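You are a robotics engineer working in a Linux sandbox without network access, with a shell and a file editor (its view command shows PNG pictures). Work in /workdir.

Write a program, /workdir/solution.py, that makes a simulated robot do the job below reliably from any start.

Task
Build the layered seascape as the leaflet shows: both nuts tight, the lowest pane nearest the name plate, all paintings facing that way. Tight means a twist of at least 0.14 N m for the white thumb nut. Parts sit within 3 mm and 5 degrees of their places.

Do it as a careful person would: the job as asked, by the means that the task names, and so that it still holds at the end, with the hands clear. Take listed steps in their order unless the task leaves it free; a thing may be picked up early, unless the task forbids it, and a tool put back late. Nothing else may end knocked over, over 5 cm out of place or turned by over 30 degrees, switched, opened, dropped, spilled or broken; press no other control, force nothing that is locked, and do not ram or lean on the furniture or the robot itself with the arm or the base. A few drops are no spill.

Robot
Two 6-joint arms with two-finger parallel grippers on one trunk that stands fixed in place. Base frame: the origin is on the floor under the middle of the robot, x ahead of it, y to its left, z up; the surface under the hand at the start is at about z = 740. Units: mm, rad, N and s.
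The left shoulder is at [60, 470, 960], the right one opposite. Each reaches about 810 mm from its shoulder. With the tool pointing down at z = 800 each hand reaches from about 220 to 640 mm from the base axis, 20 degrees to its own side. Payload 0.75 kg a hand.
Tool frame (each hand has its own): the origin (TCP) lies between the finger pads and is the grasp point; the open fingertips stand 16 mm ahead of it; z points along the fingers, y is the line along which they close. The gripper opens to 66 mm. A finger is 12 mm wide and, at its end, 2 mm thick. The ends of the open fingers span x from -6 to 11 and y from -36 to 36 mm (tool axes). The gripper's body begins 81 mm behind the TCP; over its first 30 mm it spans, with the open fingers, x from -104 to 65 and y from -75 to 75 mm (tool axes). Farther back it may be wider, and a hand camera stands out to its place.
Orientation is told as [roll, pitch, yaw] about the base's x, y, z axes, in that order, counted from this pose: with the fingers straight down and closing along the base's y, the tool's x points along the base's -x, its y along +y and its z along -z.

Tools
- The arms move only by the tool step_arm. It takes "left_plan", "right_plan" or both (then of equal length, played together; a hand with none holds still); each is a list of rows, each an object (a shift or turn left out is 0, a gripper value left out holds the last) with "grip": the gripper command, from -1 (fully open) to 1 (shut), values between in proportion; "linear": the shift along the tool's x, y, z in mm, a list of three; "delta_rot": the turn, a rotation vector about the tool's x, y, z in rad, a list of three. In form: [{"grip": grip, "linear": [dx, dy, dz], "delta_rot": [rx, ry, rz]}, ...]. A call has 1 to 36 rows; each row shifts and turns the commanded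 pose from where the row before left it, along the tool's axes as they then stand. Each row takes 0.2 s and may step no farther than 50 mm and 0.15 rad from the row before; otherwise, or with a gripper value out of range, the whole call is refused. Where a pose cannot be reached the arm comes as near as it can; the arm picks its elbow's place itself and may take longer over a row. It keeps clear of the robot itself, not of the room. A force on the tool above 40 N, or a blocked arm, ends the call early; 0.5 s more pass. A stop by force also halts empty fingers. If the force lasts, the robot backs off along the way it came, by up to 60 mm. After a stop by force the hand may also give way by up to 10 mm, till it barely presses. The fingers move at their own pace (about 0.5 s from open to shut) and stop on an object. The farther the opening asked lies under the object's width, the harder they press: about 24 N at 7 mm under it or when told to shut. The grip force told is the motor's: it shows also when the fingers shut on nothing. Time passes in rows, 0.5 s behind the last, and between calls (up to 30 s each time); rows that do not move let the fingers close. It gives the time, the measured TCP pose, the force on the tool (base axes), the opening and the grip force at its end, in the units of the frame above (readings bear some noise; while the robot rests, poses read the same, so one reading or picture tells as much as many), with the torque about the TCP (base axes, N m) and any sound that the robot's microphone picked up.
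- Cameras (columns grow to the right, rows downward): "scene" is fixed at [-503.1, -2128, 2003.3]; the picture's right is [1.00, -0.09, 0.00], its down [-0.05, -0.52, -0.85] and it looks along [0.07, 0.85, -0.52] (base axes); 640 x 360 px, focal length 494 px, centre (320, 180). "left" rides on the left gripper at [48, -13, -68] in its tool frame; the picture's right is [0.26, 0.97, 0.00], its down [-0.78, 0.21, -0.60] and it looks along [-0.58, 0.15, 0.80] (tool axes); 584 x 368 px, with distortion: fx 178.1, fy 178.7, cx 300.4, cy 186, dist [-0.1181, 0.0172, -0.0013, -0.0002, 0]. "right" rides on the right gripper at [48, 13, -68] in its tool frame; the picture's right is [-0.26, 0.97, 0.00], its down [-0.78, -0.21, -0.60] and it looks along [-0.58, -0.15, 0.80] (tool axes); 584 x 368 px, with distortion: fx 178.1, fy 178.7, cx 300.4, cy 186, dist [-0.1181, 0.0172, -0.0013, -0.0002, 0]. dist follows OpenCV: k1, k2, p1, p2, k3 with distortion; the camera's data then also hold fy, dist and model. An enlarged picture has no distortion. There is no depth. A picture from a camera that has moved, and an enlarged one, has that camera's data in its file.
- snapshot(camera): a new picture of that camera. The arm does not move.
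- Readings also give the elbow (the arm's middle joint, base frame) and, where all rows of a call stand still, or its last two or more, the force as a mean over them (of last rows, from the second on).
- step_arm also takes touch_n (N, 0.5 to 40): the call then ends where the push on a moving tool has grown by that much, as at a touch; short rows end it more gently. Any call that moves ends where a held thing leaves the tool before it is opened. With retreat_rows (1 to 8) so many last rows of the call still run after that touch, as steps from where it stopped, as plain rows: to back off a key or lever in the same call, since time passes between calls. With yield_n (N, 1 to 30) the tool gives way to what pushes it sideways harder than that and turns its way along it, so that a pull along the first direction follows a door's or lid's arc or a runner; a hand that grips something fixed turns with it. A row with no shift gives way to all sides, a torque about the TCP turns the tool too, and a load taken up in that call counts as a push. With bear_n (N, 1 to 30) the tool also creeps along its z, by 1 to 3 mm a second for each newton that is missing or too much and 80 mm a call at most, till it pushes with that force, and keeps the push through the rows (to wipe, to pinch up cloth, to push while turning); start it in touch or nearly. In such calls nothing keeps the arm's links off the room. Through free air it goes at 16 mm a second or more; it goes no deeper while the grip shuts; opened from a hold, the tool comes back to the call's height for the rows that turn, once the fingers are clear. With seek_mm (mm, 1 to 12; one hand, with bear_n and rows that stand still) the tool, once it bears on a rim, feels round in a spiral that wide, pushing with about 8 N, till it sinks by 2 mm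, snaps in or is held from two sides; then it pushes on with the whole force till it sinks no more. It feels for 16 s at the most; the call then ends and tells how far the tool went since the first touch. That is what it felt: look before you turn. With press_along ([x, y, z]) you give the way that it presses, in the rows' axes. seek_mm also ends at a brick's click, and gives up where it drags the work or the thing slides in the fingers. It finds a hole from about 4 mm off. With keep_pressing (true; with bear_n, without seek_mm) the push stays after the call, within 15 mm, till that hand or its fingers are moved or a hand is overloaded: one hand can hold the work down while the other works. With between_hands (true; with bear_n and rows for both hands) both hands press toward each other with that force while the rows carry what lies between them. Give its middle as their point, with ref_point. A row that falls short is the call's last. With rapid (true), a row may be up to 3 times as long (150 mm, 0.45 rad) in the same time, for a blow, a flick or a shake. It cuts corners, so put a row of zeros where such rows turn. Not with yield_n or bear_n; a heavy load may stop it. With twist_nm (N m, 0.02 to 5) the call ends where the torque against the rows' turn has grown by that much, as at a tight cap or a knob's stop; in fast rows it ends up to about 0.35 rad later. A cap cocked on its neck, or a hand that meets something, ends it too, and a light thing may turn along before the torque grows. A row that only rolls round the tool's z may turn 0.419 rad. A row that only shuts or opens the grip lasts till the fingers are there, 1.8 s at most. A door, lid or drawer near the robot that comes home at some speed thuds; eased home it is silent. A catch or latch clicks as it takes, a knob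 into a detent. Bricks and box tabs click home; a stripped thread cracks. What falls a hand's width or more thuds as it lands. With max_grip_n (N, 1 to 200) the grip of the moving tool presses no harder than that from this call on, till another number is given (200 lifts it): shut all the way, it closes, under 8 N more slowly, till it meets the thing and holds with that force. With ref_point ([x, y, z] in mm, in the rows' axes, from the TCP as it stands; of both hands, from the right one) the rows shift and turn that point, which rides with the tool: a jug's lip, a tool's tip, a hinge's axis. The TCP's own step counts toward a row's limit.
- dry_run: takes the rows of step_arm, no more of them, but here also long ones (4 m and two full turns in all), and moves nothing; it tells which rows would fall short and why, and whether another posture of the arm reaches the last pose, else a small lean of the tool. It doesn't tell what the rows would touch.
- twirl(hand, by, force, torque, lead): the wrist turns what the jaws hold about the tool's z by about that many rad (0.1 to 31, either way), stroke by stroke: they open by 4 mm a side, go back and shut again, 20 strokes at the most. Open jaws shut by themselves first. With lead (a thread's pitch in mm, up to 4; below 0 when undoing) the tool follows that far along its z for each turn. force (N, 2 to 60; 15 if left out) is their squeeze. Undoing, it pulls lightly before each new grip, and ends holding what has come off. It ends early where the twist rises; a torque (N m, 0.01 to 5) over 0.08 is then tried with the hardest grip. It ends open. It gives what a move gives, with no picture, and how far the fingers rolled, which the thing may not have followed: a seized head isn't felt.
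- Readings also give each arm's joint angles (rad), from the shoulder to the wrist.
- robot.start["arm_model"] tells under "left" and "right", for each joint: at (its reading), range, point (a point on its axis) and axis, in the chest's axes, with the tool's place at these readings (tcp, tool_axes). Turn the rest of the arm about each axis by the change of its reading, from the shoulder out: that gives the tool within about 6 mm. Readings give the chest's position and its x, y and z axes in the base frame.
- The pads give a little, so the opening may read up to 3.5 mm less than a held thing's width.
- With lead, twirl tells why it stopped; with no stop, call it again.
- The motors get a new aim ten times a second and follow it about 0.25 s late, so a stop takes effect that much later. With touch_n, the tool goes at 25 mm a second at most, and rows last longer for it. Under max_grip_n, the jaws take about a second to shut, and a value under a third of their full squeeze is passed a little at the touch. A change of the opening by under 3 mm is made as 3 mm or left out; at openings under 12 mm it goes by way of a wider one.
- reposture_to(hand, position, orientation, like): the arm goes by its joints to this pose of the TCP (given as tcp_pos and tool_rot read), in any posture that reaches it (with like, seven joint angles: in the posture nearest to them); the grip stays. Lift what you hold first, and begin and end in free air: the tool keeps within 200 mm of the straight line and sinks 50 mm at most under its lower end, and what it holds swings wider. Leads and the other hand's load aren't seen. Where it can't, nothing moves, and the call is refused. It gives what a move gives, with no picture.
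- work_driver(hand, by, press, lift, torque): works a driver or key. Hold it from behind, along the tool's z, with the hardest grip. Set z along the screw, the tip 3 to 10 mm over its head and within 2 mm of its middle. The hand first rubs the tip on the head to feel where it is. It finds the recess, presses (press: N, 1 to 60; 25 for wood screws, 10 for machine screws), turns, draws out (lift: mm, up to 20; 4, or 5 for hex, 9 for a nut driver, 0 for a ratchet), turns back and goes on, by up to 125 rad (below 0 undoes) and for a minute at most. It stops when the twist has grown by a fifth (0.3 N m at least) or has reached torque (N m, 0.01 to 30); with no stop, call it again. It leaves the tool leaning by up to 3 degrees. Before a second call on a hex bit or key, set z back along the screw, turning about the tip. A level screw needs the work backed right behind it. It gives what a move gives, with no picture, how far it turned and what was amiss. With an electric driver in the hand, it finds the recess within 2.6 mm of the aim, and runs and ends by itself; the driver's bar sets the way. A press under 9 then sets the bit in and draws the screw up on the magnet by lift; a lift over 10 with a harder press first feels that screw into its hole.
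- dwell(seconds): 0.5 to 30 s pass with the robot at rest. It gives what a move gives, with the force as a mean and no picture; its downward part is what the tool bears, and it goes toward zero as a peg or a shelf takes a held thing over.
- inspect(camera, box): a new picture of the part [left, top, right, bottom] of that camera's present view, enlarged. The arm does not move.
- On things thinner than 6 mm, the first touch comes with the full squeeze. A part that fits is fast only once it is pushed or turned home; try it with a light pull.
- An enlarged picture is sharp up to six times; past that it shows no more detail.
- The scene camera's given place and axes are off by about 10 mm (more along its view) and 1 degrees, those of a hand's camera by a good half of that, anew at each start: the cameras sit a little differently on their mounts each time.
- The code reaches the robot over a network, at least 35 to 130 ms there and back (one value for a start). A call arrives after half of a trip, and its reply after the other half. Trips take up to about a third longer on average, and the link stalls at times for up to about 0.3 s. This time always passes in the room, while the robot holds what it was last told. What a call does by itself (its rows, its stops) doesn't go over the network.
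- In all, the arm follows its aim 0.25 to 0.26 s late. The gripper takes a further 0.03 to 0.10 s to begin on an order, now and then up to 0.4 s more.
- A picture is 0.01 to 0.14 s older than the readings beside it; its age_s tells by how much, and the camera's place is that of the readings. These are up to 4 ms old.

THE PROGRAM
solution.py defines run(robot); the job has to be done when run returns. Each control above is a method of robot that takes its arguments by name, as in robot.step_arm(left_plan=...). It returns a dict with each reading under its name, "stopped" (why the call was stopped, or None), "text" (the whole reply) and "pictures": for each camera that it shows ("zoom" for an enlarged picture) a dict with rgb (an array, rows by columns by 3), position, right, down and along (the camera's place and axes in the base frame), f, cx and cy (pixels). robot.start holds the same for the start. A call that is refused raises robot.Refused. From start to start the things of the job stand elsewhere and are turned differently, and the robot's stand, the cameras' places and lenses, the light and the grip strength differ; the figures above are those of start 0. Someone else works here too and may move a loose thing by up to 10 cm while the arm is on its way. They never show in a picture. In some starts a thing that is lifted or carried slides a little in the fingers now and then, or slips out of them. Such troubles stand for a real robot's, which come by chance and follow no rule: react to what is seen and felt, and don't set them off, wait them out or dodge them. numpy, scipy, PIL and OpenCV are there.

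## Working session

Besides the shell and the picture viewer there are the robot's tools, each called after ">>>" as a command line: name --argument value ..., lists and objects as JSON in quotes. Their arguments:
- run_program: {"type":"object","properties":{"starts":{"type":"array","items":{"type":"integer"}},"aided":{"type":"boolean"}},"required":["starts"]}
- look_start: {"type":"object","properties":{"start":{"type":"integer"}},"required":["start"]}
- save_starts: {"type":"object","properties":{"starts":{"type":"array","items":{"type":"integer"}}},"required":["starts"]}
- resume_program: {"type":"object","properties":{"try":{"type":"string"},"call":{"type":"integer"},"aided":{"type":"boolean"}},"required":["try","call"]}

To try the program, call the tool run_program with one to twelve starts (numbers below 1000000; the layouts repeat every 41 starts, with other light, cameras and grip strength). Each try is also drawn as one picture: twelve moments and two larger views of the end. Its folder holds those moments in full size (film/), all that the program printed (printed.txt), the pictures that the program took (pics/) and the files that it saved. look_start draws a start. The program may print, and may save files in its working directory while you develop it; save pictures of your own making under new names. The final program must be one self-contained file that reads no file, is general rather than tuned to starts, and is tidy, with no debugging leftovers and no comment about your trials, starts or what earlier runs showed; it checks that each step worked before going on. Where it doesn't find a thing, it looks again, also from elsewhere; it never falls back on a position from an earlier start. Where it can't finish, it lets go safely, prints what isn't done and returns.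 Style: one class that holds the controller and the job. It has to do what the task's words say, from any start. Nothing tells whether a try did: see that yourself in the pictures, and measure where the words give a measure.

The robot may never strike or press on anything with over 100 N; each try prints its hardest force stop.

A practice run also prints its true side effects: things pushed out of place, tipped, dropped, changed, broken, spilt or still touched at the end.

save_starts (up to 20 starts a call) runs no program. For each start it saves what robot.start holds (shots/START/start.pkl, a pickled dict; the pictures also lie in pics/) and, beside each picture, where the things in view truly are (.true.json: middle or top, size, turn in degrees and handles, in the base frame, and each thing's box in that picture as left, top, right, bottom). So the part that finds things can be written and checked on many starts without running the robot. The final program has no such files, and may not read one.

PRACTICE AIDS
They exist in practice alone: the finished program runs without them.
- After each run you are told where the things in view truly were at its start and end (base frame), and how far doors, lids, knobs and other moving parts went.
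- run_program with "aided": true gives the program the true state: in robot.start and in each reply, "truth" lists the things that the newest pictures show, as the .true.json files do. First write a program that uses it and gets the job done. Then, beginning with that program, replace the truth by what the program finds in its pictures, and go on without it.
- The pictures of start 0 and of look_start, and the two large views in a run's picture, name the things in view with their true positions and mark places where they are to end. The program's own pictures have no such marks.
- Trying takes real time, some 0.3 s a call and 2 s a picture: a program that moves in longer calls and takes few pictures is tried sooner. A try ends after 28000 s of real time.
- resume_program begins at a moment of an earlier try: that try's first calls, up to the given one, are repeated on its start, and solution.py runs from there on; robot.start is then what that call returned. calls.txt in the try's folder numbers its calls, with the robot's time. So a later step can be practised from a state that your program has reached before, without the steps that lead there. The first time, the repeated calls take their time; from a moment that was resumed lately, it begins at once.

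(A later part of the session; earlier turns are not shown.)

View /tmp/sl.png

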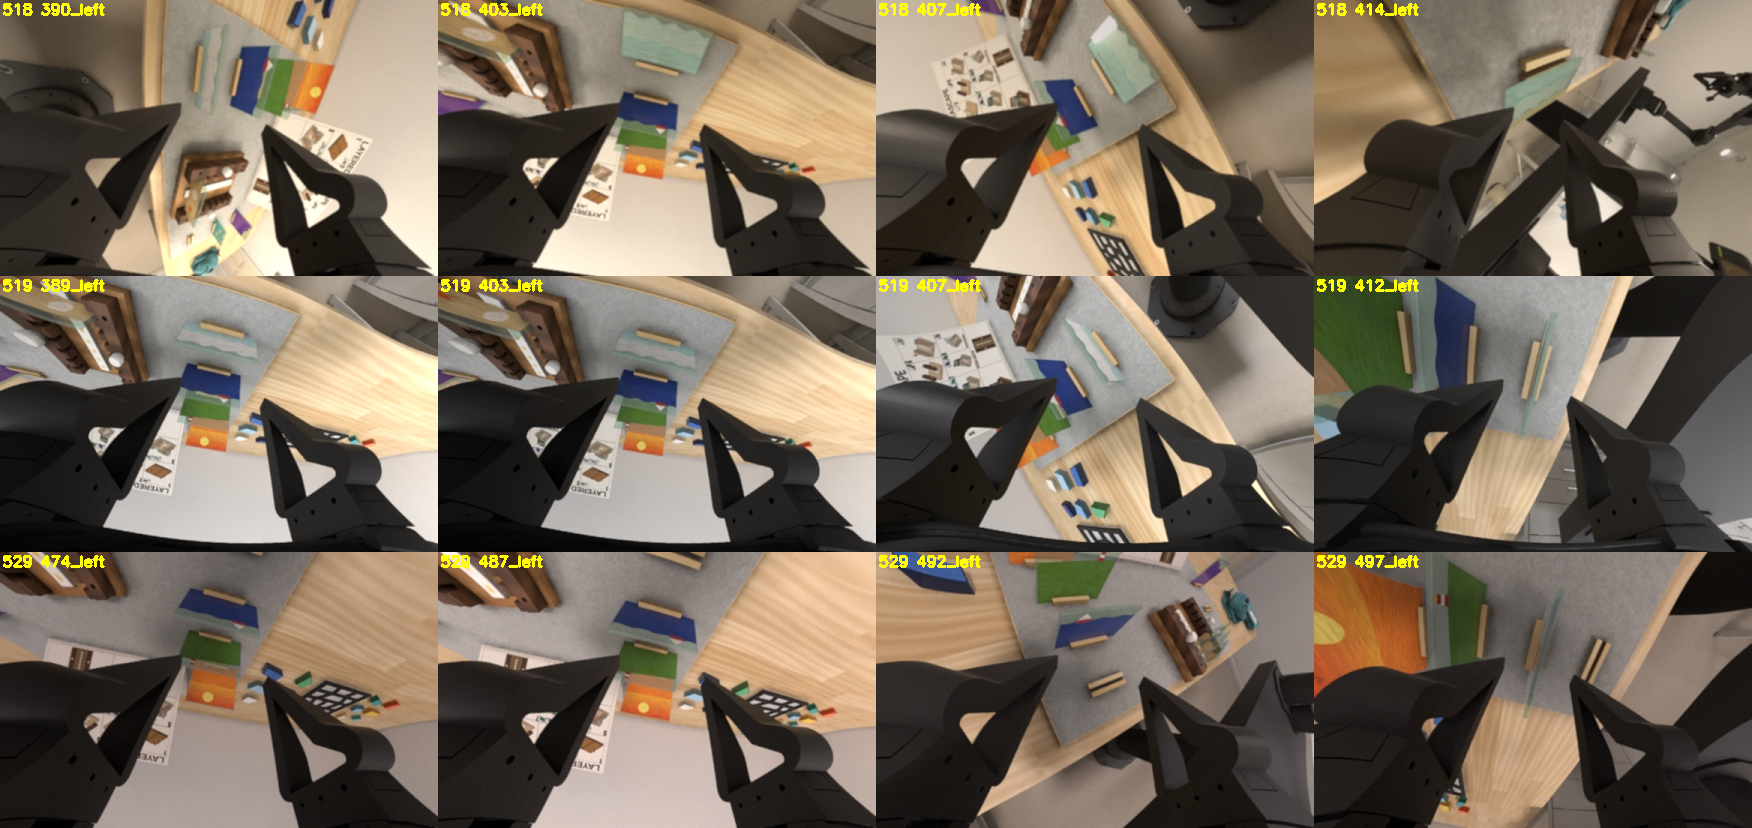

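```bash
cd /workdir && cmp solution.py fallback_043.py && echo same && python -c "import ast;ast.parse(open('solution.py').read());print('parses')" && wc -l solution.py && grep -nE "open\(|pickle|imwrite|np\.load|np\.save|truth" solution.py | head; ls -d */ | head -30
```

```text
same
parses
2232 solution.py
dev/
pics/
runs/
shots/
src/
start0/
```

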